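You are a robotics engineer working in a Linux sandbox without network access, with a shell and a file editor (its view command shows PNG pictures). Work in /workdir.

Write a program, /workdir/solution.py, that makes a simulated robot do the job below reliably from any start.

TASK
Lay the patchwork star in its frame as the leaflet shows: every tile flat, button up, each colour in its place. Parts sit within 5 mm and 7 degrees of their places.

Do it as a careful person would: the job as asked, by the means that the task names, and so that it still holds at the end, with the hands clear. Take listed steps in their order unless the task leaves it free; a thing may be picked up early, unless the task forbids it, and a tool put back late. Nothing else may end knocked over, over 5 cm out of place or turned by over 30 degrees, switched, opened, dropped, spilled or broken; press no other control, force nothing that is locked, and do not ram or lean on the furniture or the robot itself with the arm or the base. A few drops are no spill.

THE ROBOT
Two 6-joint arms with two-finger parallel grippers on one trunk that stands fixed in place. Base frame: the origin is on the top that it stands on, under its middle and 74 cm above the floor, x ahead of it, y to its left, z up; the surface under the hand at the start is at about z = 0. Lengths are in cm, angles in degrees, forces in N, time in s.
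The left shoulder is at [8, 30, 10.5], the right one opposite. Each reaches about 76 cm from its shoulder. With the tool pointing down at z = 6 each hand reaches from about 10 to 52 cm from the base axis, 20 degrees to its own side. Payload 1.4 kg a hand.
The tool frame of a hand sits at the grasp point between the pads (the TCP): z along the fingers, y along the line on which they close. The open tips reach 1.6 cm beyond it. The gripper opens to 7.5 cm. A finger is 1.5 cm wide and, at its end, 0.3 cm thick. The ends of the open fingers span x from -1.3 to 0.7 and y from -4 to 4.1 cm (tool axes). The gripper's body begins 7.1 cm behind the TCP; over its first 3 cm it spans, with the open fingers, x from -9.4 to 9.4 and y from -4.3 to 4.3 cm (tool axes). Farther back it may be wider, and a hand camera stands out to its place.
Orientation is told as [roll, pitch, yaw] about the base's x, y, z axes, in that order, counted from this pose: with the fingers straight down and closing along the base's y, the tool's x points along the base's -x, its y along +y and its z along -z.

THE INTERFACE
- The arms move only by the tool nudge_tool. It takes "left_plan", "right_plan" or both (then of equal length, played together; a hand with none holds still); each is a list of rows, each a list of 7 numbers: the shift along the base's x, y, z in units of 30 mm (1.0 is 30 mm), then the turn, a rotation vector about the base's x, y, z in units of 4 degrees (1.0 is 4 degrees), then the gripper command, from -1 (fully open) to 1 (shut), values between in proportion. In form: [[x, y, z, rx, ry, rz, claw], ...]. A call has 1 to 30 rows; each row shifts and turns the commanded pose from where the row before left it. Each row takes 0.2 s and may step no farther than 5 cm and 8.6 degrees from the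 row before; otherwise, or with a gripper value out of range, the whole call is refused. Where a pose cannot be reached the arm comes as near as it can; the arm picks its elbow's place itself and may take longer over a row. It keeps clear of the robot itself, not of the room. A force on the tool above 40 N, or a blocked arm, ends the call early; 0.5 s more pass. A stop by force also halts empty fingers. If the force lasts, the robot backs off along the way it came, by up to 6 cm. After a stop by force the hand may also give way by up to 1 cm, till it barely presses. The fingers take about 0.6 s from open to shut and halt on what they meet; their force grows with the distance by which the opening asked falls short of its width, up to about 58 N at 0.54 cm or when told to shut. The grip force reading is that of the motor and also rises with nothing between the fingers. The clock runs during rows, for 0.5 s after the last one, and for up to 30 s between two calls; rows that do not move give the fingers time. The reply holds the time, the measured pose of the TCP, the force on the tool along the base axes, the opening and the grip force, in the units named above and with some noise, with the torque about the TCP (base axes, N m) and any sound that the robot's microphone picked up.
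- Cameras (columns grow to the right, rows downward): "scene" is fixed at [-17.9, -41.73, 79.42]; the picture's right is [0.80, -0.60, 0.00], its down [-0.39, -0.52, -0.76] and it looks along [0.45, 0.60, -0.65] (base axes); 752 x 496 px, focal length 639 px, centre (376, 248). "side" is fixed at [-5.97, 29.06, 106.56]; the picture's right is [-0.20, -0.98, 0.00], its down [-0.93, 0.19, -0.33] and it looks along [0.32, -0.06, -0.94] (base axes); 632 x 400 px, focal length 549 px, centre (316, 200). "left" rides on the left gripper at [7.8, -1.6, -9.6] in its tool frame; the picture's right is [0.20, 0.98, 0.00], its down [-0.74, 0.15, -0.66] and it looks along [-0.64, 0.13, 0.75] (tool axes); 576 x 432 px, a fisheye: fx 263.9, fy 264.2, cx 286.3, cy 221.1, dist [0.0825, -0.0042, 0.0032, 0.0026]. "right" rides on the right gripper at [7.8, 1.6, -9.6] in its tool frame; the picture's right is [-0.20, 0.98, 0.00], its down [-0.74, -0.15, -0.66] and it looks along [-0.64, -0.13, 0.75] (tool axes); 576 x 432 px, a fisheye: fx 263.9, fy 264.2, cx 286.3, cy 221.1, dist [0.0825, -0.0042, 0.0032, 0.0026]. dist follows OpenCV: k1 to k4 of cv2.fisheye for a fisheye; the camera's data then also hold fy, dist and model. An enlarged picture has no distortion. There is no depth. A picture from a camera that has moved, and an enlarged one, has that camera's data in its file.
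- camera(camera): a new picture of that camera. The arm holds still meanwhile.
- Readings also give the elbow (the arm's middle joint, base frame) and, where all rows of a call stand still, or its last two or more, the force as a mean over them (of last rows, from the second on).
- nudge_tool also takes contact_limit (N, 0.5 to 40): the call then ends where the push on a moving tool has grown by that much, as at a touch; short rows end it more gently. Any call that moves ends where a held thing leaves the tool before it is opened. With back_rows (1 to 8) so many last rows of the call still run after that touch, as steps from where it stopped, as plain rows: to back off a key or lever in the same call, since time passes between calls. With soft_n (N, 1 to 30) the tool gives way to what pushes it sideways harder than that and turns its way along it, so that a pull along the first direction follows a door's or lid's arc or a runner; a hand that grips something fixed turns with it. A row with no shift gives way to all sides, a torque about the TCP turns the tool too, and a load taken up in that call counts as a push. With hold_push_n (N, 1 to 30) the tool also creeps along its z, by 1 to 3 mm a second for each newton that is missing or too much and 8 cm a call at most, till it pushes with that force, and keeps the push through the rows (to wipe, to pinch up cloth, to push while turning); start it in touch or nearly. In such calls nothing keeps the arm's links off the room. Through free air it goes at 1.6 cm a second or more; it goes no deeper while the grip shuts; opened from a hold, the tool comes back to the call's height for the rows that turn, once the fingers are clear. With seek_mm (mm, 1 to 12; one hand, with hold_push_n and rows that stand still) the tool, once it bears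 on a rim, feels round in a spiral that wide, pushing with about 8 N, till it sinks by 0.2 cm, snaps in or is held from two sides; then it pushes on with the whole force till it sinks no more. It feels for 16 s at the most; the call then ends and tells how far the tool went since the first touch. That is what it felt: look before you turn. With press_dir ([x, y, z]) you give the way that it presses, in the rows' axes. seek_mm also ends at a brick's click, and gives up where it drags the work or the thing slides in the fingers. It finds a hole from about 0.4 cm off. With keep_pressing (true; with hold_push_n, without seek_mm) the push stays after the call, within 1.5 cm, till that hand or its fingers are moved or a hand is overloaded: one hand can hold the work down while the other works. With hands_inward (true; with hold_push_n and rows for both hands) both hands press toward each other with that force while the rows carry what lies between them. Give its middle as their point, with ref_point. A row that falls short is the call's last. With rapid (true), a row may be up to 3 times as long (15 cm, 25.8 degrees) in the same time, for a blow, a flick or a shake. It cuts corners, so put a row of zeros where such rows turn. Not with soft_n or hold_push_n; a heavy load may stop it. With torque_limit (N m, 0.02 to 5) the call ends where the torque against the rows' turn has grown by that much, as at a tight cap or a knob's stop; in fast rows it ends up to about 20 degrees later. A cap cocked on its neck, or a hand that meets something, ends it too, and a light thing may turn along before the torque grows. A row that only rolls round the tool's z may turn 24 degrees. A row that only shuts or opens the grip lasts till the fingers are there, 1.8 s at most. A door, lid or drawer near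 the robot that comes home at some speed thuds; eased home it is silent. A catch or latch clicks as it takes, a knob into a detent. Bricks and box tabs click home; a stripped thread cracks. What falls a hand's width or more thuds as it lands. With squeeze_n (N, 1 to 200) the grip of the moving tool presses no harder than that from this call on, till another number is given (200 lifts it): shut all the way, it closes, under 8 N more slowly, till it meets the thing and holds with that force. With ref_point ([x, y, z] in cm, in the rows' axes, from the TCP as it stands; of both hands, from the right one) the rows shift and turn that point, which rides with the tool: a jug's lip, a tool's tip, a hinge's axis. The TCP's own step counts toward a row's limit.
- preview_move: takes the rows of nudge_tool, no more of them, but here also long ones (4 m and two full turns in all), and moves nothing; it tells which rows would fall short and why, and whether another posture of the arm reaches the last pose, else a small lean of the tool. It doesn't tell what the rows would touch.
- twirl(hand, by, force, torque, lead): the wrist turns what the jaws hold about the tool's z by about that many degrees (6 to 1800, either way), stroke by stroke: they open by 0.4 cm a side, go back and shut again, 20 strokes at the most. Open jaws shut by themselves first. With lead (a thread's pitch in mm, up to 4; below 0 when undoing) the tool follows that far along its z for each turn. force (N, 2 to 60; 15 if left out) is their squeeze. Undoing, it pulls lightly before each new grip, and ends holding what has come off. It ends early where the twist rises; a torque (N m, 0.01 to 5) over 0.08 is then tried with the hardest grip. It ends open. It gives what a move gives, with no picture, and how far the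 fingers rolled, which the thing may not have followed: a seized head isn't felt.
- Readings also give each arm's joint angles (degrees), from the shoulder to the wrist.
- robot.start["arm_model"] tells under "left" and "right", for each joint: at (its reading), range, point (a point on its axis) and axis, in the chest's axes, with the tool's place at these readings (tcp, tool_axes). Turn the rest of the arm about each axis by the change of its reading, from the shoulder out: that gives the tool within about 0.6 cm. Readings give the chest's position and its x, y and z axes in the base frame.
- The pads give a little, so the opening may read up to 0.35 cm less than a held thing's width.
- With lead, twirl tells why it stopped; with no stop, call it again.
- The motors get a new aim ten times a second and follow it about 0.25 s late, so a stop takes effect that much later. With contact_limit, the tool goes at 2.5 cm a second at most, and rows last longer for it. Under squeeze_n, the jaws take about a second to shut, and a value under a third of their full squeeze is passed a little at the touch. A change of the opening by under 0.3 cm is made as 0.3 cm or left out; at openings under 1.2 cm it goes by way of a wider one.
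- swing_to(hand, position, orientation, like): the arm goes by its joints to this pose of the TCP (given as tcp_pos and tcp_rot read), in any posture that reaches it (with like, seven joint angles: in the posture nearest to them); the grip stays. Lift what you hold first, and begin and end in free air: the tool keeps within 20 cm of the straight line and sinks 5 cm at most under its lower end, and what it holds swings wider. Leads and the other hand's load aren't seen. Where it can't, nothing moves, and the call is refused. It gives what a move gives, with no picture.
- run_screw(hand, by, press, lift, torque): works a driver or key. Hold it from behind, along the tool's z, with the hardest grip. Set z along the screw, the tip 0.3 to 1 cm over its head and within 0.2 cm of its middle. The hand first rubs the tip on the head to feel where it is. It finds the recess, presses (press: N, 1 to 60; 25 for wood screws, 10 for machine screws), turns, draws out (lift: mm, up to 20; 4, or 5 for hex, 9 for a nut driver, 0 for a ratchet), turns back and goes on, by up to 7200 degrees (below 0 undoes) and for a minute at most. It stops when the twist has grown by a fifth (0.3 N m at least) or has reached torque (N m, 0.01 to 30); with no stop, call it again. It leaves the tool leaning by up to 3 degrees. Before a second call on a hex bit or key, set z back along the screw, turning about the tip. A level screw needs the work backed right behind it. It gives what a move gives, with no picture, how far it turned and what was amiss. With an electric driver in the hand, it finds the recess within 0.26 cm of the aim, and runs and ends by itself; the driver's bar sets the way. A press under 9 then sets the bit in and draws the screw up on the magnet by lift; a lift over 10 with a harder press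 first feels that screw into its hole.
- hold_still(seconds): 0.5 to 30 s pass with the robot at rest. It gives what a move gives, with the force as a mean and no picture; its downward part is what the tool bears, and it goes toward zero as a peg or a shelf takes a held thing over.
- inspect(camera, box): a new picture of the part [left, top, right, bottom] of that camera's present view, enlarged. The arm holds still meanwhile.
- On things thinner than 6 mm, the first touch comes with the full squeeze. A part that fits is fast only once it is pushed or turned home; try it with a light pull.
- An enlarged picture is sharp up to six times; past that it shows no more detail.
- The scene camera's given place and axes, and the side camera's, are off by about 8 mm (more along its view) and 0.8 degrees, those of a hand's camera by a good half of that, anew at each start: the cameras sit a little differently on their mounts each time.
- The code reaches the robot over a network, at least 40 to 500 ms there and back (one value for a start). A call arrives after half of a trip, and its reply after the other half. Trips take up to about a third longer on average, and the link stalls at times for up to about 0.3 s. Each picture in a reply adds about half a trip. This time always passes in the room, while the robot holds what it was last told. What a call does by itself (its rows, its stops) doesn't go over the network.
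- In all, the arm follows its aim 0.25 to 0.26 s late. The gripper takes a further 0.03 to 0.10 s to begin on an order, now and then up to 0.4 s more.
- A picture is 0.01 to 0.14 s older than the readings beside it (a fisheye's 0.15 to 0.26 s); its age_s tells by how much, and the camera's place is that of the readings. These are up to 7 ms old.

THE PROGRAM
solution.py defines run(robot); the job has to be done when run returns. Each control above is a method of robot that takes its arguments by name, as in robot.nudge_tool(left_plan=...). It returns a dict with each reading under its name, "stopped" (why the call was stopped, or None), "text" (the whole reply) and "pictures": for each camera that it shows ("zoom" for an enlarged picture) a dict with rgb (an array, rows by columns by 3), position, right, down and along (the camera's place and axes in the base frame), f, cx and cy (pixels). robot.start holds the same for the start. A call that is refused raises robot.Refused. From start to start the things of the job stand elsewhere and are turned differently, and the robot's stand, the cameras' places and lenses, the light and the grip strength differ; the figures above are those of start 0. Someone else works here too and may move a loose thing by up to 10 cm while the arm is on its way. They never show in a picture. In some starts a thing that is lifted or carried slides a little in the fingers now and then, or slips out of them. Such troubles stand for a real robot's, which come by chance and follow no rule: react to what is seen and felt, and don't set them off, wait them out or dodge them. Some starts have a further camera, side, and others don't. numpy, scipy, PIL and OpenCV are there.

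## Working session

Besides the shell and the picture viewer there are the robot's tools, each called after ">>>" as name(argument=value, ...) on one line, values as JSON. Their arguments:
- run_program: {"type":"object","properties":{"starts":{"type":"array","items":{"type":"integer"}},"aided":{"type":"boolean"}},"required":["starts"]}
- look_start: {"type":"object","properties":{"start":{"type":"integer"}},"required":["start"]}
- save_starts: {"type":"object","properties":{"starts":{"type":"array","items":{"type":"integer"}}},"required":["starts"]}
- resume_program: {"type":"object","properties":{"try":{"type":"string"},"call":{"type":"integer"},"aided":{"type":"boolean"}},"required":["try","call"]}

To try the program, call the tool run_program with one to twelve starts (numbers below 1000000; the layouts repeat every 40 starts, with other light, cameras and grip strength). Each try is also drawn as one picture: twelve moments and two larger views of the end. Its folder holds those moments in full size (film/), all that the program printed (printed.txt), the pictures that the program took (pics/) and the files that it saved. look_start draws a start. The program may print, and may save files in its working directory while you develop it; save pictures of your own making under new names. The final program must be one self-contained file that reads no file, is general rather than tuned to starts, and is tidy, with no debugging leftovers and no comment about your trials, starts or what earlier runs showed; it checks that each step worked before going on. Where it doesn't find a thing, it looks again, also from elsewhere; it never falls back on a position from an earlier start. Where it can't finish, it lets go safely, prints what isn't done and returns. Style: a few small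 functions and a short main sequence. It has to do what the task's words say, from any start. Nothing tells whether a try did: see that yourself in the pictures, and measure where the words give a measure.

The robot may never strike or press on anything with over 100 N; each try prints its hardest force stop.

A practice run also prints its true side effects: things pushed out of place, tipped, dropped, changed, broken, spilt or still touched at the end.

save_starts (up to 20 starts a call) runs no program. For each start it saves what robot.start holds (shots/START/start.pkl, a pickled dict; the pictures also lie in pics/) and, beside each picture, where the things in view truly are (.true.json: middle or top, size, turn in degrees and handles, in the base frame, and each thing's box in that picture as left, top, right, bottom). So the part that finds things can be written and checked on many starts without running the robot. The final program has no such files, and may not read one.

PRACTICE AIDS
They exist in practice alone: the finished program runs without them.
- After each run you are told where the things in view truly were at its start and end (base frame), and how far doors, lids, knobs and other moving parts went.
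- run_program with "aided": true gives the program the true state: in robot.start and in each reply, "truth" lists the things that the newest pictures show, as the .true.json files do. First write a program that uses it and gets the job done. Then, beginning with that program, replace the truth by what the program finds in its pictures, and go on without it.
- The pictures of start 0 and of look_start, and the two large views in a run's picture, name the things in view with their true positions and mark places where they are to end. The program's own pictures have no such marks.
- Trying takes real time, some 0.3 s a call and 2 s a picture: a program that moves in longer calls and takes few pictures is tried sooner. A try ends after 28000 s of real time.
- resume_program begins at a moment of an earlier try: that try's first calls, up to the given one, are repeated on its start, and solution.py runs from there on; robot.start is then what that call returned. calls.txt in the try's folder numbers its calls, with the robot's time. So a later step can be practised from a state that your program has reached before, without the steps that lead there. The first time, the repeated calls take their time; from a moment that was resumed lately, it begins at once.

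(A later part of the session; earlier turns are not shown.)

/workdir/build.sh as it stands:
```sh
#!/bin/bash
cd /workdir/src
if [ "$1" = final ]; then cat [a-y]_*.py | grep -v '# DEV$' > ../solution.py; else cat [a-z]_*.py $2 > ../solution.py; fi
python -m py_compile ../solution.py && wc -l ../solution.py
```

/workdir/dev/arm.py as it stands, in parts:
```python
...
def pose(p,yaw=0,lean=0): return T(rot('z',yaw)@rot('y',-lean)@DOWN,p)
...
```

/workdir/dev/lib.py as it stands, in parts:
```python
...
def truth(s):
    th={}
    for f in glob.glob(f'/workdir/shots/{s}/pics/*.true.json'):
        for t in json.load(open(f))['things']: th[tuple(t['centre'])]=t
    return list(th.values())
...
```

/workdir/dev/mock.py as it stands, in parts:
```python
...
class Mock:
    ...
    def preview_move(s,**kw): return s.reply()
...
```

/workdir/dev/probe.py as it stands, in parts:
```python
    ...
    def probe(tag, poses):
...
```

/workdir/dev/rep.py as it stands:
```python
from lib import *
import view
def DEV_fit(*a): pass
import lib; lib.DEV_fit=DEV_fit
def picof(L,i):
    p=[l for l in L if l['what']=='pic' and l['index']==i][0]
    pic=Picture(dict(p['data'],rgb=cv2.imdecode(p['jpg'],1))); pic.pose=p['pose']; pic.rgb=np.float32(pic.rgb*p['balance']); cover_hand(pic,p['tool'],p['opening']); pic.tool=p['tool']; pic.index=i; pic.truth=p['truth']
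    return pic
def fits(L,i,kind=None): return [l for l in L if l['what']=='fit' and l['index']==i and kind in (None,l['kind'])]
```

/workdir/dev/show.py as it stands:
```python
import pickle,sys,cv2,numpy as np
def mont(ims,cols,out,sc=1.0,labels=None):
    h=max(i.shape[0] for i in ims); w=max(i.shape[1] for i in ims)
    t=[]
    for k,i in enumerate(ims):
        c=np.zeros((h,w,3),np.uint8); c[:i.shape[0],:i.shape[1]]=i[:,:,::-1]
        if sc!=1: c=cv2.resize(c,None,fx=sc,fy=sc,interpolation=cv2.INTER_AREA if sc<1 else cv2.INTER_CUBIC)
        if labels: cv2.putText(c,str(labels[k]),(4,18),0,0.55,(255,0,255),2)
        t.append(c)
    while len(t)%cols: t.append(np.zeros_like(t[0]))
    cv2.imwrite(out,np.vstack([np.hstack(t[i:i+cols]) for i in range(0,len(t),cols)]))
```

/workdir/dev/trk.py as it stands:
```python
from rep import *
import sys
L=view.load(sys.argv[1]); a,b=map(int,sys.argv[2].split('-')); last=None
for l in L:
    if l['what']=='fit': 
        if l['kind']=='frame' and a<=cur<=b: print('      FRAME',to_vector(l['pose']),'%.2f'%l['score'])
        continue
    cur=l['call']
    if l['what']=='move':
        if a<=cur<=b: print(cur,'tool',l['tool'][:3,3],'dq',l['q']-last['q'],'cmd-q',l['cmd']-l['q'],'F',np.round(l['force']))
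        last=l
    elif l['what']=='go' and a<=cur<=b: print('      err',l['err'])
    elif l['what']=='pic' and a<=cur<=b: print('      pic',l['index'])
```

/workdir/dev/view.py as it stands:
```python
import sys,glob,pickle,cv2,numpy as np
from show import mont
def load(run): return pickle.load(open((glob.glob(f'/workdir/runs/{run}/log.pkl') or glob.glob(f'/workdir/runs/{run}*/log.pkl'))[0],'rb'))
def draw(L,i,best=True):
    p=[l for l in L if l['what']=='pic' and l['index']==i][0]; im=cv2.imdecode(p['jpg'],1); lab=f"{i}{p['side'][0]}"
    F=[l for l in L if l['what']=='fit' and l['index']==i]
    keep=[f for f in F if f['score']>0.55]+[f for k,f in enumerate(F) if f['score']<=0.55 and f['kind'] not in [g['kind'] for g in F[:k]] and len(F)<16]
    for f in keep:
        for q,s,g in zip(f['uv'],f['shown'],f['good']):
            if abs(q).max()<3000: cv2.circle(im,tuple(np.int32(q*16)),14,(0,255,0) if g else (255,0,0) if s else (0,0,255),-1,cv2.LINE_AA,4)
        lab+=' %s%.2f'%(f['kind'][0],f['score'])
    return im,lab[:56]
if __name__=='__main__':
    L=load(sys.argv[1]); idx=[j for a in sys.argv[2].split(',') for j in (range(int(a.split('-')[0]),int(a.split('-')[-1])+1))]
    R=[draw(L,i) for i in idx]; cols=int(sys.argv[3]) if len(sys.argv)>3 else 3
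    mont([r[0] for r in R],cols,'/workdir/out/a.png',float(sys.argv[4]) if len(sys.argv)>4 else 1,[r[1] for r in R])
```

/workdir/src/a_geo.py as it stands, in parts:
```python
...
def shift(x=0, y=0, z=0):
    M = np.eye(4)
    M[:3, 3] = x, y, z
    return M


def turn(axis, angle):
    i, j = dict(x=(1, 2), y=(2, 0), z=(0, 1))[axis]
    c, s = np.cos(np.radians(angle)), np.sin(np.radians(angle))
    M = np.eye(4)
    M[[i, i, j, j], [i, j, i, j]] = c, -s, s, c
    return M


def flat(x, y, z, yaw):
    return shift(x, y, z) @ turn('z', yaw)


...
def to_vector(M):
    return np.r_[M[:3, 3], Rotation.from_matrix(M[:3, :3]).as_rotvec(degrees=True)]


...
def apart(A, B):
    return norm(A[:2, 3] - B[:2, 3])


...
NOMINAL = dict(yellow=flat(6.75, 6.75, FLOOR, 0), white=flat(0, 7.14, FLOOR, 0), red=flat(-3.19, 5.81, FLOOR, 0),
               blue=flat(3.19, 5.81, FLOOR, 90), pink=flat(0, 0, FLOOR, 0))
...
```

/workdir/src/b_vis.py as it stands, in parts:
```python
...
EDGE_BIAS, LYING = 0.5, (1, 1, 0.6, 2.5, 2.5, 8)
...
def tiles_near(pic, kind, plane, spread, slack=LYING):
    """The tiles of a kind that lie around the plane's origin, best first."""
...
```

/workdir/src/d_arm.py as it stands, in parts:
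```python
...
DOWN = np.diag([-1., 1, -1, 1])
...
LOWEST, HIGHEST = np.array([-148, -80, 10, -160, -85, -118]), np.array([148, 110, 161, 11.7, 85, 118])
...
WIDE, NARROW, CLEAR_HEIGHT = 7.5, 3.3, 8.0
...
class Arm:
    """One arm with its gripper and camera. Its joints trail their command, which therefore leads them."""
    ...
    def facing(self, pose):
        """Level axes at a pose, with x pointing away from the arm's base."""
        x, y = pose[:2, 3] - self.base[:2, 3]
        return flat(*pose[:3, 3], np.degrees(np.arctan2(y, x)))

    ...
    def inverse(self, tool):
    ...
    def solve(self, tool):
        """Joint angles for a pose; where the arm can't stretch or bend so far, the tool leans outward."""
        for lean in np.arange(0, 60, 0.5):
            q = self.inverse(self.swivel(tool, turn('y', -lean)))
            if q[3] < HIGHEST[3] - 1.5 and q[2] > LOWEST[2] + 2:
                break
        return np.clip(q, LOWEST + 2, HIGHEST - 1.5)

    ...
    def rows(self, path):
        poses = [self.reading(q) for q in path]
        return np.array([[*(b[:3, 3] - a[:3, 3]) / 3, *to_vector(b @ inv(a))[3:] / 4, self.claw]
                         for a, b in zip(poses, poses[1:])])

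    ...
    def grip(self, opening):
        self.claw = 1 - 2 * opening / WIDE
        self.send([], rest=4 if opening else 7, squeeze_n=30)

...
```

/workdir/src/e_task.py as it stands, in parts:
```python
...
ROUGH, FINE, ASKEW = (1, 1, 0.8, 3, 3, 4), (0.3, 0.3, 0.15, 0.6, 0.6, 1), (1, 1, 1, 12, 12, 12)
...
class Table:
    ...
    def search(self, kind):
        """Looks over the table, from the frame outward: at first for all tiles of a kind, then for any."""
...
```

>>> run_program(starts=[7], aided=true)

```text
start 7: the program ran to its end; ended at 19 s after 278 calls; force stops 0; side effects: none; picture: runs/014_start7/film.png
truly, at the start (base frame, cm): patchwork frame middle [28.2, 28.6, 1.0], turned -97.0 degrees; pink centre tile middle [38.0, 55.0, 1.7], turned -87.0 degrees; red point tile middle [19.7, 8.6, 1.7], turned -177.0 degrees; red point tile middle [26.9, -6.6, 1.7], turned -94.0 degrees; red point tile middle [34.1, 1.0, 1.7], turned 2.0 degrees; red point tile middle [41.3, 8.6, 1.7], turned 88.0 degrees; blue point tile middle [19.7, 1.0, 1.7], turned -87.0 degrees; blue point tile middle [26.9, 8.6, 1.7], turned -4.0 degrees; blue point tile middle [34.1, -6.6, 1.7], turned 92.0 degrees; blue point tile middle [41.3, 1.0, 1.7], turned 178.0 degrees; white triangle tile middle [6.5, 55.3, 1.2], turned -149.0 degrees; white triangle tile middle [8.8, 46.9, 1.2], turned 173.0 degrees; white triangle tile middle [23.1, 61.1, 1.7], turned 170.0 degrees; white triangle tile middle [24.1, 50.6, 1.7], turned 137.0 degrees; yellow corner tile middle [2.4, 10.1, 1.2], turned -21.0 degrees; yellow corner tile middle [26.9, 1.0, 1.7], turned -94.0 degrees
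truly, at the end (base frame, cm): patchwork frame middle [28.2, 28.6, 1.0], turned -97.0 degrees; pink centre tile middle [38.0, 55.0, 1.7], turned -87.0 degrees; red point tile middle [19.7, 8.6, 1.7], turned -177.0 degrees; red point tile middle [26.9, -6.6, 1.7], turned -94.0 degrees; red point tile middle [34.1, 1.0, 1.7], turned 2.0 degrees; red point tile middle [41.3, 8.6, 1.7], turned 88.0 degrees; blue point tile middle [19.7, 1.0, 1.7], turned -87.0 degrees; blue point tile middle [26.9, 8.6, 1.7], turned -4.0 degrees; blue point tile middle [34.1, -6.6, 1.7], turned 92.0 degrees; blue point tile middle [41.3, 1.0, 1.7], turned 178.0 degrees; white triangle tile middle [6.5, 55.3, 1.2], turned -149.0 degrees; white triangle tile middle [8.8, 46.9, 1.2], turned 173.0 degrees; white triangle tile middle [23.1, 61.1, 1.7], turned 170.0 degrees; white triangle tile middle [24.1, 50.6, 1.7], turned 137.0 degrees; yellow corner tile middle [2.4, 10.1, 1.2], turned -21.0 degrees; yellow corner tile middle [26.9, 1.0, 1.7], turned -94.0 degrees
('mast', 80, 1, 0, -105) left hand would fall short: row 5, 6, 7, 12, 13, 14, 15, 16, 17, 18, 19, 20 (row 5: the arm would meet the robot's body; short by 6.5 cm and 3.0 degrees; no clear posture reaches the last pose from here)
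('mast', 80, 12, 16, 15) left hand would fall short: row 13, 14, 15, 16, 17, 18, 19, 20 (row 13: the arm would meet the robot's body; short by 0.8 cm and 0.0 degrees; no clear posture reaches the last pose from here; it does with the tool turned by [-23.0, 19.0, -4.0] degrees about the base axes)
('mast', 45, 12, 0, -105) left hand would fall short: row 22, 23, 24, 25, 26, 27, 28 (row 22: the arm would meet the robot's body; short by 0.8 cm and 1.0 degrees; no clear posture reaches the last pose from here)
('mast', 0, 6, 16, 15) left hand would fall short: row 22, 23, 24, 25, 26, 27, 28 (row 22: the arm would meet the robot's body; short by 0.9 cm and 2.0 degrees; no clear posture reaches the last pose from here)
('base', 0, 6, 0, -105) left hand would fall short: row 17, 18, 19, 20, 21, 22, 23, 24, 25, 26, 27 (row 17: the arm would meet the robot's body; short by 1.0 cm and 0.0 degrees; no clear posture reaches the last pose from here)
278
```

```bash
cd /workdir/dev; cat > pr2.py <<'EOF'
from lib import *
import re
D=pickle.load(open('/workdir/runs/014_start7/probe.pkl','rb'))
R={}
for tag,poses,text in D:
    m=re.search(r'short: row ([\d, ]+)',text); rows=[int(x) for x in m.group(1).replace(',',' ').split()] if m else []
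    n=len(poses); bad=[r-5 for r in rows if r>=5]
    c=np.zeros(2) if tag[0]=='mast' else np.array([6,30.])
    r=[norm(M[:2,3]-c) for M in poses]
    k=n
    while k-1 in bad: k-=1
    R[tag]=('%5.1f'%r[k-1] if k>0 else '  XXX')+('*' if k==n else '!' if len(bad)>n-k else ' ')
for key in sorted(set(t[:4] for t in R)):
    print('%-22s'%str(key),' '.join(R.get(key+(roll,),'   -  ') for roll in range(-105,106,30)))
import collections
print(collections.Counter(re.search(r'\(row \d+: ([^;]*)',t).group(1) if 'short' in t else 'ok' for _,_,t in D))
EOF
python pr2.py
```

```text
('base', 0, 1, -30)     10.0    9.2    6.8   10.8    7.6    6.8    9.2   10.0 
('base', 0, 1, -15)     11.6   10.8   10.0   14.0   10.8    8.4   10.8   11.6 
('base', 0, 1, 0)       13.2   12.4   13.2   16.4   14.0   10.0   12.4   13.2 
('base', 0, 6, -30)     10.8   10.0    8.4    9.2    6.0    8.4   10.0   10.8 
('base', 0, 6, -15)     11.6   10.8    9.2   11.6    6.0    9.2   10.8   11.6 
('base', 0, 6, 0)       13.2   13.2   11.6   14.8   10.8   10.0   13.2   13.2 
('base', 0, 12, -15)      -    16.4*  12.4*  10.0*  10.0*  12.4*  16.4*    -  
('base', 0, 12, 0)      11.6*  10.8   10.0    8.4    7.6   10.0   10.8   11.6*
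('mast', 0, 1, 0)       13.2   14.8   13.2   10.8   10.8    8.4   11.6    6.0 
('mast', 0, 1, 16)      13.2   16.4   13.2   11.6   10.8    8.4   12.4   10.0 
('mast', 0, 1, 30)      14.0   17.2   14.0   11.6   10.8    9.2    6.8   10.8 
('mast', 0, 6, 0)       10.0   12.4   10.8   10.0    9.2    8.4   10.0    6.0 
('mast', 0, 6, 16)      10.8   14.0   10.8    9.2    9.2    6.8    9.2    8.4 
('mast', 0, 6, 30)      11.6   14.0   12.4    9.2    9.2    6.8    4.4    8.4 
('mast', 0, 12, 0)       8.4   10.0    8.4    6.0    6.0    3.6*   7.6    3.6*
('mast', 0, 12, 16)      9.2    9.2    9.2    6.0    6.0    3.6*   3.6*   6.8 
('mast', 0, 12, 30)     10.0    8.4   10.0    6.8    5.2    3.6*   3.6*   5.2 
('mast', 45, 1, 0)      13.2!  14.0   13.2   14.0   12.4   10.8   10.0   11.6 
('mast', 45, 1, 16)      XXX    XXX   11.6    XXX   11.6   10.0    9.2   22.0 
('mast', 45, 1, 30)      XXX    XXX    XXX    XXX    XXX   10.0    9.2    XXX 
('mast', 45, 6, 0)      10.8   12.4   10.8   12.4   10.0   10.0    9.2   10.0 
('mast', 45, 6, 16)      9.2   10.8    9.2   11.6!   9.2    8.4    7.6    5.2 
('mast', 45, 6, 30)      8.4!   9.2    6.8!   XXX    9.2!   7.6    7.6    5.2 
('mast', 45, 12, 0)      9.2   10.0   10.0   10.8    6.8    6.8    5.2    8.4 
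('mast', 45, 12, 16)     6.8    9.2    7.6   10.0    6.0    6.0    5.2    5.2 
('mast', 45, 12, 30)     6.0    7.6    5.2    8.4    6.0    6.0    4.4    3.6*
('mast', 80, 1, 0)      10.8!  12.4!  14.0    XXX   14.8   14.0!  11.6!  10.8!
('mast', 80, 1, 16)     10.0!  10.0!  11.6!   XXX   10.8!  12.4!  10.0!   XXX 
('mast', 80, 1, 30)      XXX    XXX    XXX    XXX    XXX    9.2!   XXX    XXX 
('mast', 80, 6, 0)      10.0!  12.4!  14.0   14.8   12.4   11.6   10.0!  10.0!
('mast', 80, 6, 16)      7.6!   8.4!  10.8    XXX   10.0    9.2    7.6!   7.6!
('mast', 80, 6, 30)      7.6!   7.6!   8.4!   XXX    8.4!   6.8!   7.6!   7.6!
('mast', 80, 12, 0)      9.2   11.6   13.2   13.2   12.4    9.2    7.6    6.0 
('mast', 80, 12, 16)     6.0    6.8   10.0    8.4   10.0    6.8    6.8    6.0 
('mast', 80, 12, 30)     6.0    6.0    7.6    6.0!   7.6    6.0    6.0    6.0 
Counter({"the arm would meet the robot's body": 263, 'ok': 15})
```

```bash
cd /workdir/dev; cat > probe.py <<'EOF'

def run(robot):
    arm = Arm(robot, 'left'); out = []
    def probe(tag, poses):
        qs = [arm.inverse(M) for M in poses]
        ok = [(np.minimum(q - LOWEST, HIGHEST - q) > 1).all() for q in qs]
        n = ok.index(False) if False in ok else len(ok)
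        if n < 3: return
        up = arm.solve(shift(z=16 - poses[0][2, 3]) @ poses[0])
        path = list(np.linspace(arm.command, up, 5)) + qs[:n]
        text = robot.preview_move(left_plan=arm.rows(path).tolist())['text']
        out.append((tag, poses[:n], text))
    def ring(name, zs, leans):
        for z, (lean, side), roll in product(zs, leans, range(-105, 106, 30)):
            poses = [arm.facing(flat(0, 0, z, 77) @ shift(r)) @ turn('x', side) @ turn('y', -lean) @ turn('z', roll) @ DOWN for r in np.arange(14.5, 4, -0.5)]
            probe(('mast', name, z, (lean, side), roll), poses)
    ring('open', (1,), [(0, 0), (16, 0)])
    arm.claw = 1 - 2 * NARROW / WIDE
    ring('rows', (1,), [(0, 0), (16, 0)])
    arm.grip(NARROW)
    ring('real', (1, 6), [(0, 0), (8, 0), (16, 0), (24, 0), (0, 20), (0, -20), (16, 20), (16, -20)])
    for z, lean, roll in product((1,), (0, -15, -30), range(-105, 106, 30)):
        probe(('base', 'real', z, (lean, 0), roll), [shift(6 + r, 30, z) @ turn('y', -lean) @ turn('z', roll) @ DOWN for r in np.arange(22, 3, -0.8)])
    pickle.dump(out, open('probe.pkl', 'wb')); print(len(out))
EOF
cd ..; ./build.sh dev ../dev/probe.py; sed -i 's#014_start7#015_start7#; s#%-22s#%-34s#' dev/pr2.py
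```

```text
1183 ../solution.py
```

>>> run_program(starts=[7], aided=true)

```text
start 7: the program ran to its end; ended at 16 s after 185 calls; force stops 0; side effects: none; picture: runs/015_start7/film.png
truly, at the start (base frame, cm): patchwork frame middle [28.2, 28.6, 1.0], turned -97.0 degrees; pink centre tile middle [38.0, 55.0, 1.7], turned -87.0 degrees; red point tile middle [19.7, 8.6, 1.7], turned -177.0 degrees; red point tile middle [26.9, -6.6, 1.7], turned -94.0 degrees; red point tile middle [34.1, 1.0, 1.7], turned 2.0 degrees; red point tile middle [41.3, 8.6, 1.7], turned 88.0 degrees; blue point tile middle [19.7, 1.0, 1.7], turned -87.0 degrees; blue point tile middle [26.9, 8.6, 1.7], turned -4.0 degrees; blue point tile middle [34.1, -6.6, 1.7], turned 92.0 degrees; blue point tile middle [41.3, 1.0, 1.7], turned 178.0 degrees; white triangle tile middle [6.5, 55.3, 1.2], turned -149.0 degrees; white triangle tile middle [8.8, 46.9, 1.2], turned 173.0 degrees; white triangle tile middle [23.1, 61.1, 1.7], turned 170.0 degrees; white triangle tile middle [24.1, 50.6, 1.7], turned 137.0 degrees; yellow corner tile middle [2.4, 10.1, 1.2], turned -21.0 degrees; yellow corner tile middle [26.9, 1.0, 1.7], turned -94.0 degrees
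truly, at the end (base frame, cm): patchwork frame middle [28.2, 28.6, 1.0], turned -97.0 degrees; pink centre tile middle [38.0, 55.0, 1.7], turned -87.0 degrees; red point tile middle [19.7, 8.6, 1.7], turned -177.0 degrees; red point tile middle [26.9, -6.6, 1.7], turned -94.0 degrees; red point tile middle [34.1, 1.0, 1.7], turned 2.0 degrees; red point tile middle [41.3, 8.6, 1.7], turned 88.0 degrees; blue point tile middle [19.7, 1.0, 1.7], turned -87.0 degrees; blue point tile middle [26.9, 8.6, 1.7], turned -4.0 degrees; blue point tile middle [34.1, -6.6, 1.7], turned 92.0 degrees; blue point tile middle [41.3, 1.0, 1.7], turned 178.0 degrees; white triangle tile middle [6.5, 55.3, 1.2], turned -149.0 degrees; white triangle tile middle [8.8, 46.9, 1.2], turned 173.0 degrees; white triangle tile middle [23.1, 61.1, 1.7], turned 170.0 degrees; white triangle tile middle [24.1, 50.6, 1.7], turned 137.0 degrees; yellow corner tile middle [2.4, 10.1, 1.2], turned -21.0 degrees; yellow corner tile middle [26.9, 1.0, 1.7], turned -94.0 degrees
184
```

```bash
cd /workdir/dev; python pr2.py
```

```text
('base', 'real', 1, (-30, 0))        7.6    6.8    6.8   10.8    7.6    5.2    6.8    7.6 
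('base', 'real', 1, (-15, 0))        9.2    9.2   10.0   14.0   10.8    7.6    9.2    9.2 
('base', 'real', 1, (0, 0))         11.6   10.0   13.2   16.4   14.0    9.2   10.8   11.6 
('mast', 'open', 1, (0, 0))         11.0!  12.5!  14.0    XXX   13.5   13.0   11.0!  11.0!
('mast', 'open', 1, (16, 0))         9.5!  10.0!  12.0!   XXX   11.5!  11.0!  10.0!   XXX 
('mast', 'real', 1, (0, -20))        9.0    9.5   12.5   12.5   13.0   11.0    8.5    8.5 
('mast', 'real', 1, (0, 0))         10.0   12.5   14.0    XXX   13.5   11.5    9.0    9.0 
('mast', 'real', 1, (0, 20))         9.0    XXX    XXX   13.5!   XXX   14.0   12.0    9.5 
('mast', 'real', 1, (8, 0))          8.0   10.0   12.0    XXX   12.5   10.0    8.5    8.0 
('mast', 'real', 1, (16, -20))       7.5!   8.0!  10.5    XXX    XXX    9.0    7.5!   7.5!
('mast', 'real', 1, (16, 0))         7.5!   8.0!   9.5!   XXX   11.5!   9.5    8.0!   7.5!
('mast', 'real', 1, (16, 20))        7.5!   7.5    9.5!   XXX   10.5   10.5    8.0!   7.5!
('mast', 'real', 1, (24, 0))         7.5!   7.5!   9.0!   XXX    XXX    8.5!   7.5!   7.5!
('mast', 'real', 6, (0, -20))        7.5    7.5   11.5   10.5   11.0    8.0    7.5    7.5 
('mast', 'real', 6, (0, 0))          9.5   12.0   13.5   14.5   12.0    9.0    7.5    7.5 
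('mast', 'real', 6, (0, 20))         7.5    XXX    XXX   13.5    XXX   13.5   11.5    9.0 
('mast', 'real', 6, (8, 0))          7.5    9.5   11.5   12.0!  11.0    8.0    7.5    7.5 
('mast', 'real', 6, (16, -20))       7.5    7.5    9.0    8.5!   7.0!   6.5    7.5    7.5 
('mast', 'real', 6, (16, 0))         7.5    7.5    9.0    9.5!  10.0    7.5    7.5    7.5 
('mast', 'real', 6, (16, 20))        7.5    7.5    7.0!  10.0!  10.5    9.0    7.5    7.5 
('mast', 'real', 6, (24, 0))         6.0    6.0    7.5    7.5!   8.5!   6.5    6.0    6.0 
('mast', 'rows', 1, (0, 0))         11.0!  12.5!  14.0    XXX   13.5   13.0   11.0!  11.0!
('mast', 'rows', 1, (16, 0))         9.5!  10.0!  12.0!   XXX   11.5!  11.0!  10.0!   XXX 
Counter({"the arm would meet the robot's body": 184})
```

```bash
cd /workdir; for s in 6 29 4 11 34 35 9 2 3; do echo "== $s"; grep -E "plan " runs/013_start$s/log.txt | awk '$6>1.0' | cut -c1-130; done; grep -E "p15[5-7] " runs/013_start3/log.txt | cut -c1-150; cd dev; python trk.py 013_start3 596-603;  python trk.py 013_start4 183-191
```

```text
== 6
[381 p93 t622] plan left 2.18 tried 5 lean 0 [  4.99  16.17   0.29 -97.32] [-19.46   1.    21.8 ]
== 29
[245 p66 t448] plan left 1.25 tried 1 lean 8 [33.47 18.41  0.56 75.54] [-24.79   1.79   8.2 ]
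== 4
[179 p37 t354] plan left 2.52 tried 1 lean 0 [40.59 -6.31  0.54  2.51] [  6.34  -0.58 -96.62]
[203 p40 t413] plan left 2.11 tried 1 lean 0 [40.99 -5.71  0.5   2.7 ] [  4.1   -0.72 -97.27]
[284 p63 t556] plan left 1.70 tried 1 lean 0 [26.84 61.84  0.45 89.72] [-12.01  -0.58 -11.11]
[619 p151 t1158] plan left 1.92 tried 1 lean 8 [35.35 -6.52  0.29 96.34] [-3.62 -1.   11.35]
== 11
[63 p8 t84] plan right 2.07 tried 5 lean -15 [ 10.14 -18.27   0.23 136.21] [-13.79   8.76 -19.24]
[217 p47 t339] plan right 1.11 tried 1 lean 0 [ 36.99 -21.09   0.88 -90.33] [-21.82   4.76  27.59]
[351 p82 t548] plan left 1.42 tried 1 lean 0 [ 32.04  34.21   0.38 109.46] [-22.03  -1.66  47.66]
[422 p96 t654] plan left 4.21 tried 9 lean -30 [ 16.    29.58   0.29 103.9 ] [-6.96 -8.06 10.25]
[512 p101 t780] plan left 2.63 tried 2 lean -15 [ 16.6   29.44   0.19 104.53] [-12.39  -6.97  25.6 ]
== 34
[237 p67 t351] plan left 1.49 tried 1 lean 8 [11.88 13.1   0.18 34.51] [-26.56   5.16  41.47]
[277 p77 t413] plan right 2.13 tried 1 lean 0 [26.99 16.32  0.51 23.93] [  2.58   1.17 104.17]
[596 p168 t860] plan right 3.37 tried 1 lean 16 [34.7  13.77  0.51  1.55] [-12.33  -1.08  -9.91]
[641 p177 t936] plan left 3.66 tried 1 lean 16 [34.56 15.33  3.02  0.66] [-30.38  -6.32 -31.22]
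[771 p207 t1128] plan right 3.39 tried 1 lean 16 [34.56 14.15  0.55  2.07] [-12.63  -1.14  -9.77]
== 35
[327 p61 t381] plan left 2.90 tried 37 lean -15 [   5.33   15.53    0.36 -135.93] [-10.24  -1.5   -0.36]
[381 p65 t424] plan left 1.47 tried 7 lean 0 [   6.38   14.98    0.45 -135.7 ] [-18.19  -1.46  20.63]
[454 p79 t553] plan left 1.22 tried 1 lean 0 [26.94 19.93  0.45 87.62] [-18.37  -0.98  58.87]
[489 p88 t604] plan left 1.08 tried 1 lean 8 [ 28.26  13.6   -0.19 164.23] [-51.95 -47.57 -27.82]
[540 p99 t726] plan left 1.66 tried 1 lean 0 [  19.13   35.21    0.56 -136.63] [-16.4    0.48  41.36]
[730 p150 t1009] plan right 1.31 tried 1 lean 0 [ 17.93 -26.78   0.29 -87.47] [-19.01   3.59 -28.52]
== 9
== 2
[441 p117 t683] plan right 1.11 tried 1 lean 0 [  25.96  -14.84    0.47 -174.32] [-22.05   0.69  11.96]
[603 p156 t937] plan right 1.20 tried 1 lean 0 [ 29.07 -17.06   0.39  -1.56] [-21.33   0.89  12.76]
== 3
[350 p93 t584] plan left 3.30 tried 1 lean 16 [47.52  2.95  0.35 88.25] [-6.66  9.52 31.04]
[384 p101 t636] plan left 1.22 tried 1 lean 8 [38.49 -4.17  0.51 -0.74] [-0.96  3.38 15.36]
[417 p110 t688] plan left 1.17 tried 1 lean 8 [ 29.52  -9.53   0.39 -96.02] [-1.86  4.34 22.6 ]
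[592 p155 t974] plan right 1.49 tried 1 lean 0 [ 47.69  -2.61   0.44 174.93] [  0.8    1.1  -93.36]
[619 p159 t1029] plan right 1.73 tried 1 lean 0 [ 47.67  -2.1    0.28 175.92] [ 2.04  1.48 92.92]
[592 p155 t974] plan right 1.49 tried 1 lean 0 [ 47.69  -2.61   0.44 174.93] [  0.8    1.1  -93.36]
[596 p156 t983] hover [ 47.26  -2.47   0.91   0.11  -0.96 176.22] 0.91 off 0.46 False
[600 p157 t987] pregrasp [ 47.41  -2.49   1.01  -0.26  -0.92 176.13] 0.92 bias 0.02
[603 p157 t993] TROUBLE the fingers do not get to the blue tile
      pic 156
598 tool [47.19 -2.36  5.89] dq [-0.36 -1.61  4.61 -1.32  1.31  0.74] cmd-q [-0.18 -1.99 -0.17 -0.74  1.04  0.69] F [9. 4. 1.]
      err [ 0.06 -0.1  -0.27  0.18  0.03 -0.19]
599 tool [47.12 -2.17  4.03] dq [ 0.33 -0.52  5.14 -4.61 -0.31 -0.12] cmd-q [ 0.39 -2.24  0.65 -1.31 -1.1  -0.12] F [15.  8.  2.]
      err [-0.01  0.07 -0.03 -0.09 -0.1   0.02]
      pic 157
601 tool [47.26 -2.37  3.86] dq [-0.35 -0.04  0.49 -0.46  0.2   0.04] cmd-q [-0.12 -0.15  0.72 -1.63 -0.23 -0.22] F [-4. -2.  0.]
602 tool [47.23 -2.11  3.34] dq [ 0.35  0.4   0.41 -0.8  -0.2  -0.04] cmd-q [ 0.3   1.47 -0.63 -0.92 -1.2  -0.17] F [-11.  -6.  -1.]
603 tool [47.63 -2.18  4.76] dq [-0.34 -0.32 -2.56  1.77  0.17  0.09] cmd-q [-0.06 -2.24  0.96  0.11 -0.2  -0.26] F [-4. -0. -4.]
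      err [ 0.36  0.07  0.99  0.61 -0.76 -0.1 ]
      pic 38
185 tool [41.28 -7.57  6.23] dq [-0.5   3.27 -1.32 -0.91 -0.79 -6.26] cmd-q [-0.29  1.43 -0.6  -1.02 -0.83 -0.69] F [-4.  6. -0.]
      err [ 0.02 -0.37  0.53 -1.36 -0.8  -0.59]
186 tool [41.21 -6.75  3.3 ] dq [ 0.4   0.26  6.09 -3.67  0.34  0.57] cmd-q [ 0.64 -1.05  1.23 -1.93  0.77  0.69] F [  8. -12.   4.]
187 tool [41.45 -7.55  4.35] dq [-0.33 -1.22  0.08 -1.51 -0.09 -0.06] cmd-q [-0.29 -1.76 -1.04 -0.68 -0.1  -0.2 ] F [ 6. -7. -1.]
      err [ 0.16 -0.32  0.75 -1.18 -0.95  0.  ]
      pic 39
189 tool [41.78 -7.97  4.71] dq [ 0.09  2.13 -4.85  2.48 -0.24 -1.18] cmd-q [ 0.09  1.91  0.35  1.61 -0.94 -0.57] F [-11.  14.  -1.]
190 tool [41.68 -8.02  4.64] dq [-0.18  0.45 -0.69  0.51  0.18  0.17] cmd-q [-0.3   1.72  3.26  1.27 -0.19  1.03] F [-5.  7.  4.]
191 tool [41.92 -7.94  4.65] dq [ 0.18 -0.07  0.18 -0.38  0.24  0.  ] cmd-q [ 0.09  1.9   3.45  0.41 -0.43  1.12] F [  7. -10.  12.]
      err [ 0.68 -0.49  1.2  -1.72 -1.84 -0.12]
```

```bash
cd /workdir/dev; cat > det.py <<'EOF'
from rep import *
import sys
def DEV_log(*a): pass
out=[]
for run in sys.argv[2:]:
    L=view.load(run)
    for p in [l for l in L if l['what']=='pic' and l['data'].get('model')=='fisheye' and l['opening']>7 and l['tool'][2,3]>13.5]:
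        pic=picof(L,p['index']); below=flat(*(pic.pose[:2,3]+10*pic.pose[:2,2]),.4,0)
        T=p['truth'] or []
        for kind in NOMINAL:
            for nm,sl in (('L',LYING),('A',ASKEW)):
                for t in tiles_near(pic,kind,below,24,sl):
                    d=min([norm(np.array(x['centre'][:2])-t.pose[:2,3]) for x in T if x['name'].startswith(kind)]+[99])
                    out.append((run,p['index'],kind,nm,t.pose,t.score,d,apart(t.pose,pic.pose)))
pickle.dump(out,open(sys.argv[1],'wb'))
EOF
(timeout 570 python det.py /tmp/d1.pkl 013_start22 013_start6 013_start29 013_start4 013_start11 &) ; timeout 570 python det.py /tmp/d2.pkl 013_start34 013_start35 013_start9 013_start2 013_start3 013_start7; sleep 5; ls -la /tmp/d?.pkl
```

```text
-rw-r--r-- 1 agent agent 195726 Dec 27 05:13 /tmp/d1.pkl
```

```bash
cd /workdir/dev; cat > ge.py <<'EOF'
from lib import *
import view,sys
rows=[]
for f in sorted(glob.glob(f'/workdir/runs/{sys.argv[1]}_start*/log.pkl')):
    L=pickle.load(open(f,'rb')); last=None;n=0
    for l in L:
        if l['what']=='move': last=l; n+=1
        elif l['what']=='go':
            if n and last['tool'][2,3]>4.3 or n and last['opening']>2.5 and last['tool'][2,3]<4.3:
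                rows.append([last['q'][2],norm(last['tool'][:2,3]-[6,30 if last['side']=='left' else -30]),norm(l['err'][:2]),abs(l['err'][2]),norm(l['err'][3:]),last['q'][3]])
            n=0
        else: n=0
R=np.array(rows)
for a,b in zip([0,20,30,40,50,60,80,100,120,140],[20,30,40,50,60,80,100,120,140,170]):
    S=R[(R[:,0]>=a)&(R[:,0]<b)]
    if len(S): print(a,b,len(S),'r',S[:,1].mean().round(),'q3 %.0f'%S[:,5].mean(),'xy',np.percentile(S[:,2],[50,90,100]),'z',np.percentile(S[:,3],[50,90,100]),'rot',np.percentile(S[:,4],[50,90]))
a=Arm.__new__(Arm); a.base=shift(6,30,10.5); a.tilt=np.eye(4); a.sign=1
for lean in (0,8,16,24,30):
    for roll in (0,90):
        print(lean,roll,[ '%d:%.0f/%.0f'%(r,*a.inverse(shift(6+r,30,3.2)@turn('y',-lean)@turn('z',roll)@DOWN)[2:4]) for r in range(38,62,3)])
EOF
python ge.py 013; ls /tmp/d?.pkl
```

```text
0 20 56 r 52.0 q3 0 xy [0.18 0.63 2.02] z [0.34 0.94 1.97] rot [1.24 4.79]
20 30 50 r 48.0 q3 4 xy [0.17 0.5  1.16] z [0.21 0.77 1.33] rot [0.85 3.37]
30 40 94 r 43.0 q3 6 xy [0.12 0.33 0.62] z [0.14 0.44 0.99] rot [ 0.62 15.68]
40 50 105 r 42.0 q3 0 xy [0.12 0.25 0.61] z [0.12 0.35 0.82] rot [0.31 0.59]
50 60 87 r 40.0 q3 -4 xy [0.1  0.2  0.37] z [0.09 0.27 0.64] rot [0.29 0.48]
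60 80 323 r 35.0 q3 -9 xy [0.1  0.2  0.54] z [0.07 0.21 0.47] rot [0.25 0.46]
80 100 323 r 29.0 q3 -15 xy [0.1  0.22 0.49] z [0.06 0.16 0.37] rot [0.26 0.42]
100 120 249 r 21.0 q3 -17 xy [0.1  0.19 0.56] z [0.06 0.15 0.4 ] rot [0.25 0.5 ]
120 140 79 r 15.0 q3 -17 xy [0.1  0.23 0.53] z [0.06 0.14 0.19] rot [0.26 0.55]
0 0 ['38:64/-10', '41:51/-5', '44:34/2', '47:0/19', '50:0/18', '53:0/17', '56:0/16', '59:0/15']
0 90 ['38:79/-16', '41:69/-12', '44:57/-8', '47:42/-1', '50:18/10', '53:0/18', '56:0/17', '59:0/16']
8 0 ['38:76/-22', '41:65/-18', '44:53/-13', '47:36/-6', '50:0/11', '53:0/10', '56:0/9', '59:0/8']
8 90 ['38:89/-27', '41:80/-24', '44:70/-21', '47:59/-17', '50:44/-11', '53:23/-1', '56:0/10', '59:0/9']
16 0 ['38:86/-34', '41:77/-31', '44:67/-27', '47:55/-22', '50:39/-15', '53:8/-1', '56:0/2', '59:0/1']
16 90 ['38:99/-39', '41:91/-37', '44:82/-34', '47:72/-31', '50:61/-26', '53:47/-21', '56:28/-12', '59:0/1']
24 0 ['38:96/-45', '41:88/-43', '44:79/-40', '47:69/-37', '50:57/-32', '53:42/-26', '56:18/-14', '59:0/-6']
24 90 ['38:108/-51', '41:101/-49', '44:93/-47', '47:84/-45', '50:74/-41', '53:63/-37', '56:50/-31', '59:32/-23']
30 0 ['38:104/-54', '41:96/-52', '44:88/-50', '47:78/-47', '50:68/-43', '53:56/-39', '56:41/-32', '59:13/-19']
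30 90 ['38:115/-60', '41:108/-59', '44:100/-57', '47:92/-55', '50:83/-52', '53:73/-48', '56:62/-44', '59:48/-38']
/tmp/d1.pkl
```

```bash
cd /workdir/dev; cat > det2.py <<'EOF'
from lib import *
D=[x for f in glob.glob('/tmp/d?.pkl') for x in pickle.load(open(f,'rb'))]
FR={}
for run in set(d[0] for d in D):
    s=int(run.split('start')[1])%40; FR[run]=[t for t in truth(s) if 'frame' in t['name']][0]['centre']
for nm in 'LA':
  for kind in NOMINAL:
    S=[d for d in D if d[2]==kind and d[3]==nm and d[4][0,3]<51.5]
    tr=[d[5] for d in S if d[6]<3.5]; fa=[d for d in S if d[6]>=3.5]
    print(nm,kind,len(tr),np.percentile(tr,[0,5,25,50]),'unmatched',len(fa))
    if kind!='yellow':
        for d in sorted(fa,key=lambda d:-d[5])[:9]: print('     ',d[0][4:],d[1],'%.2f'%d[5],to_vector(d[4]),'dy %.0f'%(d[4][1,3]-FR[d[0]][1]),'d %.0f'%d[6])
    else:
        for d in fa:
            if abs(d[4][1,3]-FR[d[0]][1])>38 or d[5]<.55: print('     ',d[0][4:],d[1],'%.2f'%d[5],to_vector(d[4]),'dy %.0f'%(d[4][1,3]-FR[d[0]][1]),'d %.0f'%d[6])
EOF
python det2.py | cut -c1-120
```

```text
L yellow 48 [0.52 0.53 0.68 0.79] unmatched 54
      start6 89 0.29 [25.81  7.09  0.52 -1.17 -0.31 47.95] dy 8 d 8
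      start29 6 0.43 [ 38.86 -37.3    0.41   0.17  -0.09   1.43] dy -20 d 10
      start29 161 0.44 [ 36.05 -10.83   0.75   0.08  -0.8   -5.25] dy 6 d 14
      start4 3 0.50 [33.91 11.05  0.46  0.67 -0.58  6.19] dy -17 d 12
      start4 8 0.43 [33.54  8.12  0.51 -0.38 -0.05 -0.23] dy -20 d 10
      start11 4 0.52 [ 36.08 -19.99   0.59   1.86   0.79  -2.  ] dy -18 d 10
      start11 5 0.44 [ 38.99 -22.18   0.8   -0.17  -3.04  -2.39] dy -20 d 10
      start11 5 0.43 [ 45.41 -37.78   0.58  -0.22  -0.55  -6.63] dy -36 d 16
      start11 96 0.54 [26.19 -7.97  0.93 -1.01  0.71 -5.47] dy -6 d 13
      start11 101 0.48 [26.29 -7.75  0.93 -0.66 -0.94 -3.88] dy -6 d 13
L white 100 [0.44 0.52 0.74 0.85] unmatched 2
      start4 5 0.41 [  35.63   58.19    0.22   -0.26   -1.31 -134.53] dy 30 d 9
      start6 91 0.40 [ 39.86  28.93  -0.03   0.44   1.37 140.33] dy 30 d 28
L red 96 [0.39 0.51 0.6  0.7 ] unmatched 0
L blue 87 [0.42 0.54 0.67 0.73] unmatched 1
      start11 7 0.71 [ 29.03 -23.46   0.49  -0.32   0.45  -8.41] dy -21 d 4
L pink 23 [0.67 0.72 0.84 0.9 ] unmatched 2
      start6 45 0.46 [ 19.15 -20.19   0.73   0.87   0.31  -0.1 ] dy -19 d 49
      start6 3 0.42 [ 20.61 -20.51   0.84  -2.79  -0.13   3.4 ] dy -19 d 49
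A yellow 47 [0.45 0.58 0.78 0.88] unmatched 54
      start6 89 0.25 [25.92  6.99  0.44 -1.47 -2.85 48.14] dy 8 d 8
      start29 6 0.47 [ 38.86 -37.29   0.43   0.59  -0.06   1.31] dy -20 d 10
      start29 172 0.49 [ 18.87 -21.67   0.99   1.24  -0.47  -8.76] dy -5 d 13
      start4 8 0.46 [33.5   8.13  0.54 -0.75  0.2  -0.36] dy -20 d 10
      start11 5 0.53 [ 39.35 -22.24   0.44  -1.47  -8.01  -2.71] dy -20 d 10
      start11 5 0.40 [ 45.36 -37.75   0.64  -0.93  -1.01  -6.62] dy -36 d 16
      start11 96 0.50 [26.12 -7.91  1.05 -2.47  1.06 -5.11] dy -6 d 13
      start11 99 0.53 [ 25.    -7.47   1.09  -0.02  -0.07 -10.26] dy -5 d 13
A white 100 [0.47 0.5  0.75 0.84] unmatched 11
      start11 99 0.60 [ 41.47  11.75  -0.08   1.47  69.03 161.36] dy 14 d 10
      start11 4 0.59 [ 41.95  12.81  -0.15   2.42  64.97 161.25] dy 15 d 11
      start22 3 0.56 [ 33.3  -22.65  -0.25  37.81  -0.76   2.82] dy -16 d 36
      start29 172 0.52 [ 25.15  -1.71  -0.39  -0.59  75.84 160.61] dy 15 d 9
      start6 4 0.46 [ 35.92  13.26  -0.45  -3.84  72.05 159.7 ] dy 15 d 14
      start22 4 0.42 [ 49.85 -17.14  -0.2   27.6   27.42  88.21] dy -11 d 37
      start6 3 0.41 [46.6  -0.55 -0.22 24.42 25.59 91.02] dy 1 d 31
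      start29 7 0.41 [ -13.9    -0.12    0.     -8.85  -64.03 -158.41] dy 17 d 24
      start6 8 0.40 [41.45 22.64  0.05  1.15  0.23 50.47] dy 24 d 16
A red 98 [0.46 0.49 0.64 0.73] unmatched 0
A blue 86 [0.47 0.57 0.68 0.73] unmatched 2
      start11 7 0.68 [ 28.92 -23.43   0.6   -0.42   0.9   -8.32] dy -21 d 4
      start11 101 0.36 [25.92 -3.9   0.37 -4.49  3.32 -6.36] dy -2 d 18
A pink 23 [0.67 0.72 0.87 0.9 ] unmatched 2
      start6 3 0.46 [ 20.57 -20.65   0.73  -3.72  -0.18   3.5 ] dy -19 d 49
      start11 99 0.42 [ 43.9   14.48   1.05  -8.59  -6.02 -10.69] dy 17 d 11
```

```bash
cd /workdir; ls; wc -l src/*; cat build.sh; cat src/a_geo.py
```

```text
__pycache__
build.sh
dev
out
pics
runs
shots
solution.py
src
src_bak1
src_bak2
src_bak3
start0
  109 src/a_geo.py
  272 src/b_vis.py
   20 src/c_hand.py
  236 src/d_arm.py
  482 src/e_task.py
   40 src/z_dev.py
 1159 total
#!/bin/bash
cd /workdir/src
if [ "$1" = final ]; then cat [a-y]_*.py | grep -v '# DEV$' > ../solution.py; else cat [a-z]_*.py $2 > ../solution.py; fi
python -m py_compile ../solution.py && wc -l ../solution.py
"""Lays the patchwork star tile by tile, in the leaflet's order, guided by the hand cameras."""
from contextlib import suppress
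from itertools import product
from types import SimpleNamespace as Record

import cv2
import numpy as np
from numpy.linalg import inv, norm
from scipy.ndimage import gaussian_filter1d
from scipy.optimize import linear_sum_assignment
from scipy.spatial.transform import Rotation

# ---------------------------------------------------------------- poses (4 x 4; cm and degrees)


def shift(x=0, y=0, z=0):
    M = np.eye(4)
    M[:3, 3] = x, y, z
    return M


def turn(axis, angle):
    i, j = dict(x=(1, 2), y=(2, 0), z=(0, 1))[axis]
    c, s = np.cos(np.radians(angle)), np.sin(np.radians(angle))
    M = np.eye(4)
    M[[i, i, j, j], [i, j, i, j]] = c, -s, s, c
    return M


def flat(x, y, z, yaw):
    return shift(x, y, z) @ turn('z', yaw)


def from_vector(v):
    M = shift(*v[:3])
    M[:3, :3] = Rotation.from_rotvec(v[3:], degrees=True).as_matrix()
    return M


def to_vector(M):
    return np.r_[M[:3, 3], Rotation.from_matrix(M[:3, :3]).as_rotvec(degrees=True)]


def yaw_of(M):
    return np.degrees(np.arctan2(M[1, 0] - M[0, 1], M[0, 0] + M[1, 1]))


def apart(A, B):
    return norm(A[:2, 3] - B[:2, 3])


def moved(M, points):
    return np.asarray(points) @ M[:3, :3].T + M[:3, 3]


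def unit(v):
    return v / norm(v, axis=-1, keepdims=True)


def at_height(points, z):
    return np.c_[points, np.full(len(points), z)]


def square(half):
    return half * np.array([[1., -1], [1, 1], [-1, 1], [-1, -1]])


def sides(corners):
    return zip(corners, np.roll(corners, -1, 0))


def outside(corners, point):
    """How far a point lies beyond each side of a polygon."""
    return np.array([np.linalg.det([point[:2] - a, unit(b - a)]) for a, b in sides(corners)])


def circle(radius, n=12):
    angles = np.arange(n) * 2 * np.pi / n
    return radius * np.c_[np.cos(angles), np.sin(angles)]


# ---------------------------------------------------------------- the kit, as the leaflet shows it

INNER, OUTER, FLOOR, RIM = 9.0, 10.6, 1.2, 1.8
SEAM, THICK, BUTTON_RADIUS, BUTTON_TOP = 0.72, 0.9, 0.75, 2.4
POINT = np.array([[0, 0], [4.4, 0], [0, 4.4]]) - 1.29
SHAPE = dict(yellow=square(2.22), white=np.array([[-4.43, 1.83], [0, -2.6], [4.43, 1.83]]), red=POINT, blue=POINT,
             pink=square(4.47))
SYMMETRY = dict(yellow=90, white=360, red=360, blue=360, pink=90, frame=90)

# Weights of red, green and blue that fall at a thing's rim, and at the seam from a tile's fabric to its wood.
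TINT = dict(yellow=(0.6, 0.4, -0.4), white=(0.3, 0.2, 0.5), red=(1, -0.85, 0), blue=(-0.75, 0, 1),
            pink=(0.55, 0, 0.45), frame=(1, -1, -0.5), finger=(0, -1, 0))
SEAM_TINT = dict(yellow=(-1.66, 2, -0.34), white=(-1, 0, 1), red=(0, -1.5, 1.5), blue=(-0.5, -0.5, 1), pink=(0, -1.5, 1.5))

NOMINAL = dict(yellow=flat(6.75, 6.75, FLOOR, 0), white=flat(0, 7.14, FLOOR, 0), red=flat(-3.19, 5.81, FLOOR, 0),
               blue=flat(3.19, 5.81, FLOOR, 90), pink=flat(0, 0, FLOOR, 0))
SLOTS = {(kind, side): turn('z', 90 * side) @ pose
         for kind, pose in NOMINAL.items() for side in range(1 if kind == 'pink' else 4)}

# A tile comes down clear of its neighbours and is then slid outward, a little beyond its place, so
# that the middle stays as wide as it can be. The white one enters askew, the pink one corner first.
ROUTE = dict(
    yellow=[shift(-0.7, -0.7), shift(-0.25, -0.25), shift(0.2, 0.2, -0.1)],
    white=[shift(0, -0.25) @ turn('z', 20) @ shift(0, -1.83), shift(0, -1.5), shift(0, -0.4), shift(0, 0.25, -0.1)],
    red=[shift(0.55, -1.3), shift(0.15, -0.4), shift(-0.15, 0.33, -0.1)],
    blue=[shift(-1.3, 0.55), shift(-0.4, 0.15), shift(0.33, -0.15, -0.1)],
    pink=[from_vector([-0.25, -0.25, 1, -3.5, 3.5, 0]), from_vector([0.25, 0.25, 1, -3.5, 3.5, 0]),
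          shift(0.2, 0.2, 0.5), shift(0.1, 0.1, -0.15)])
```

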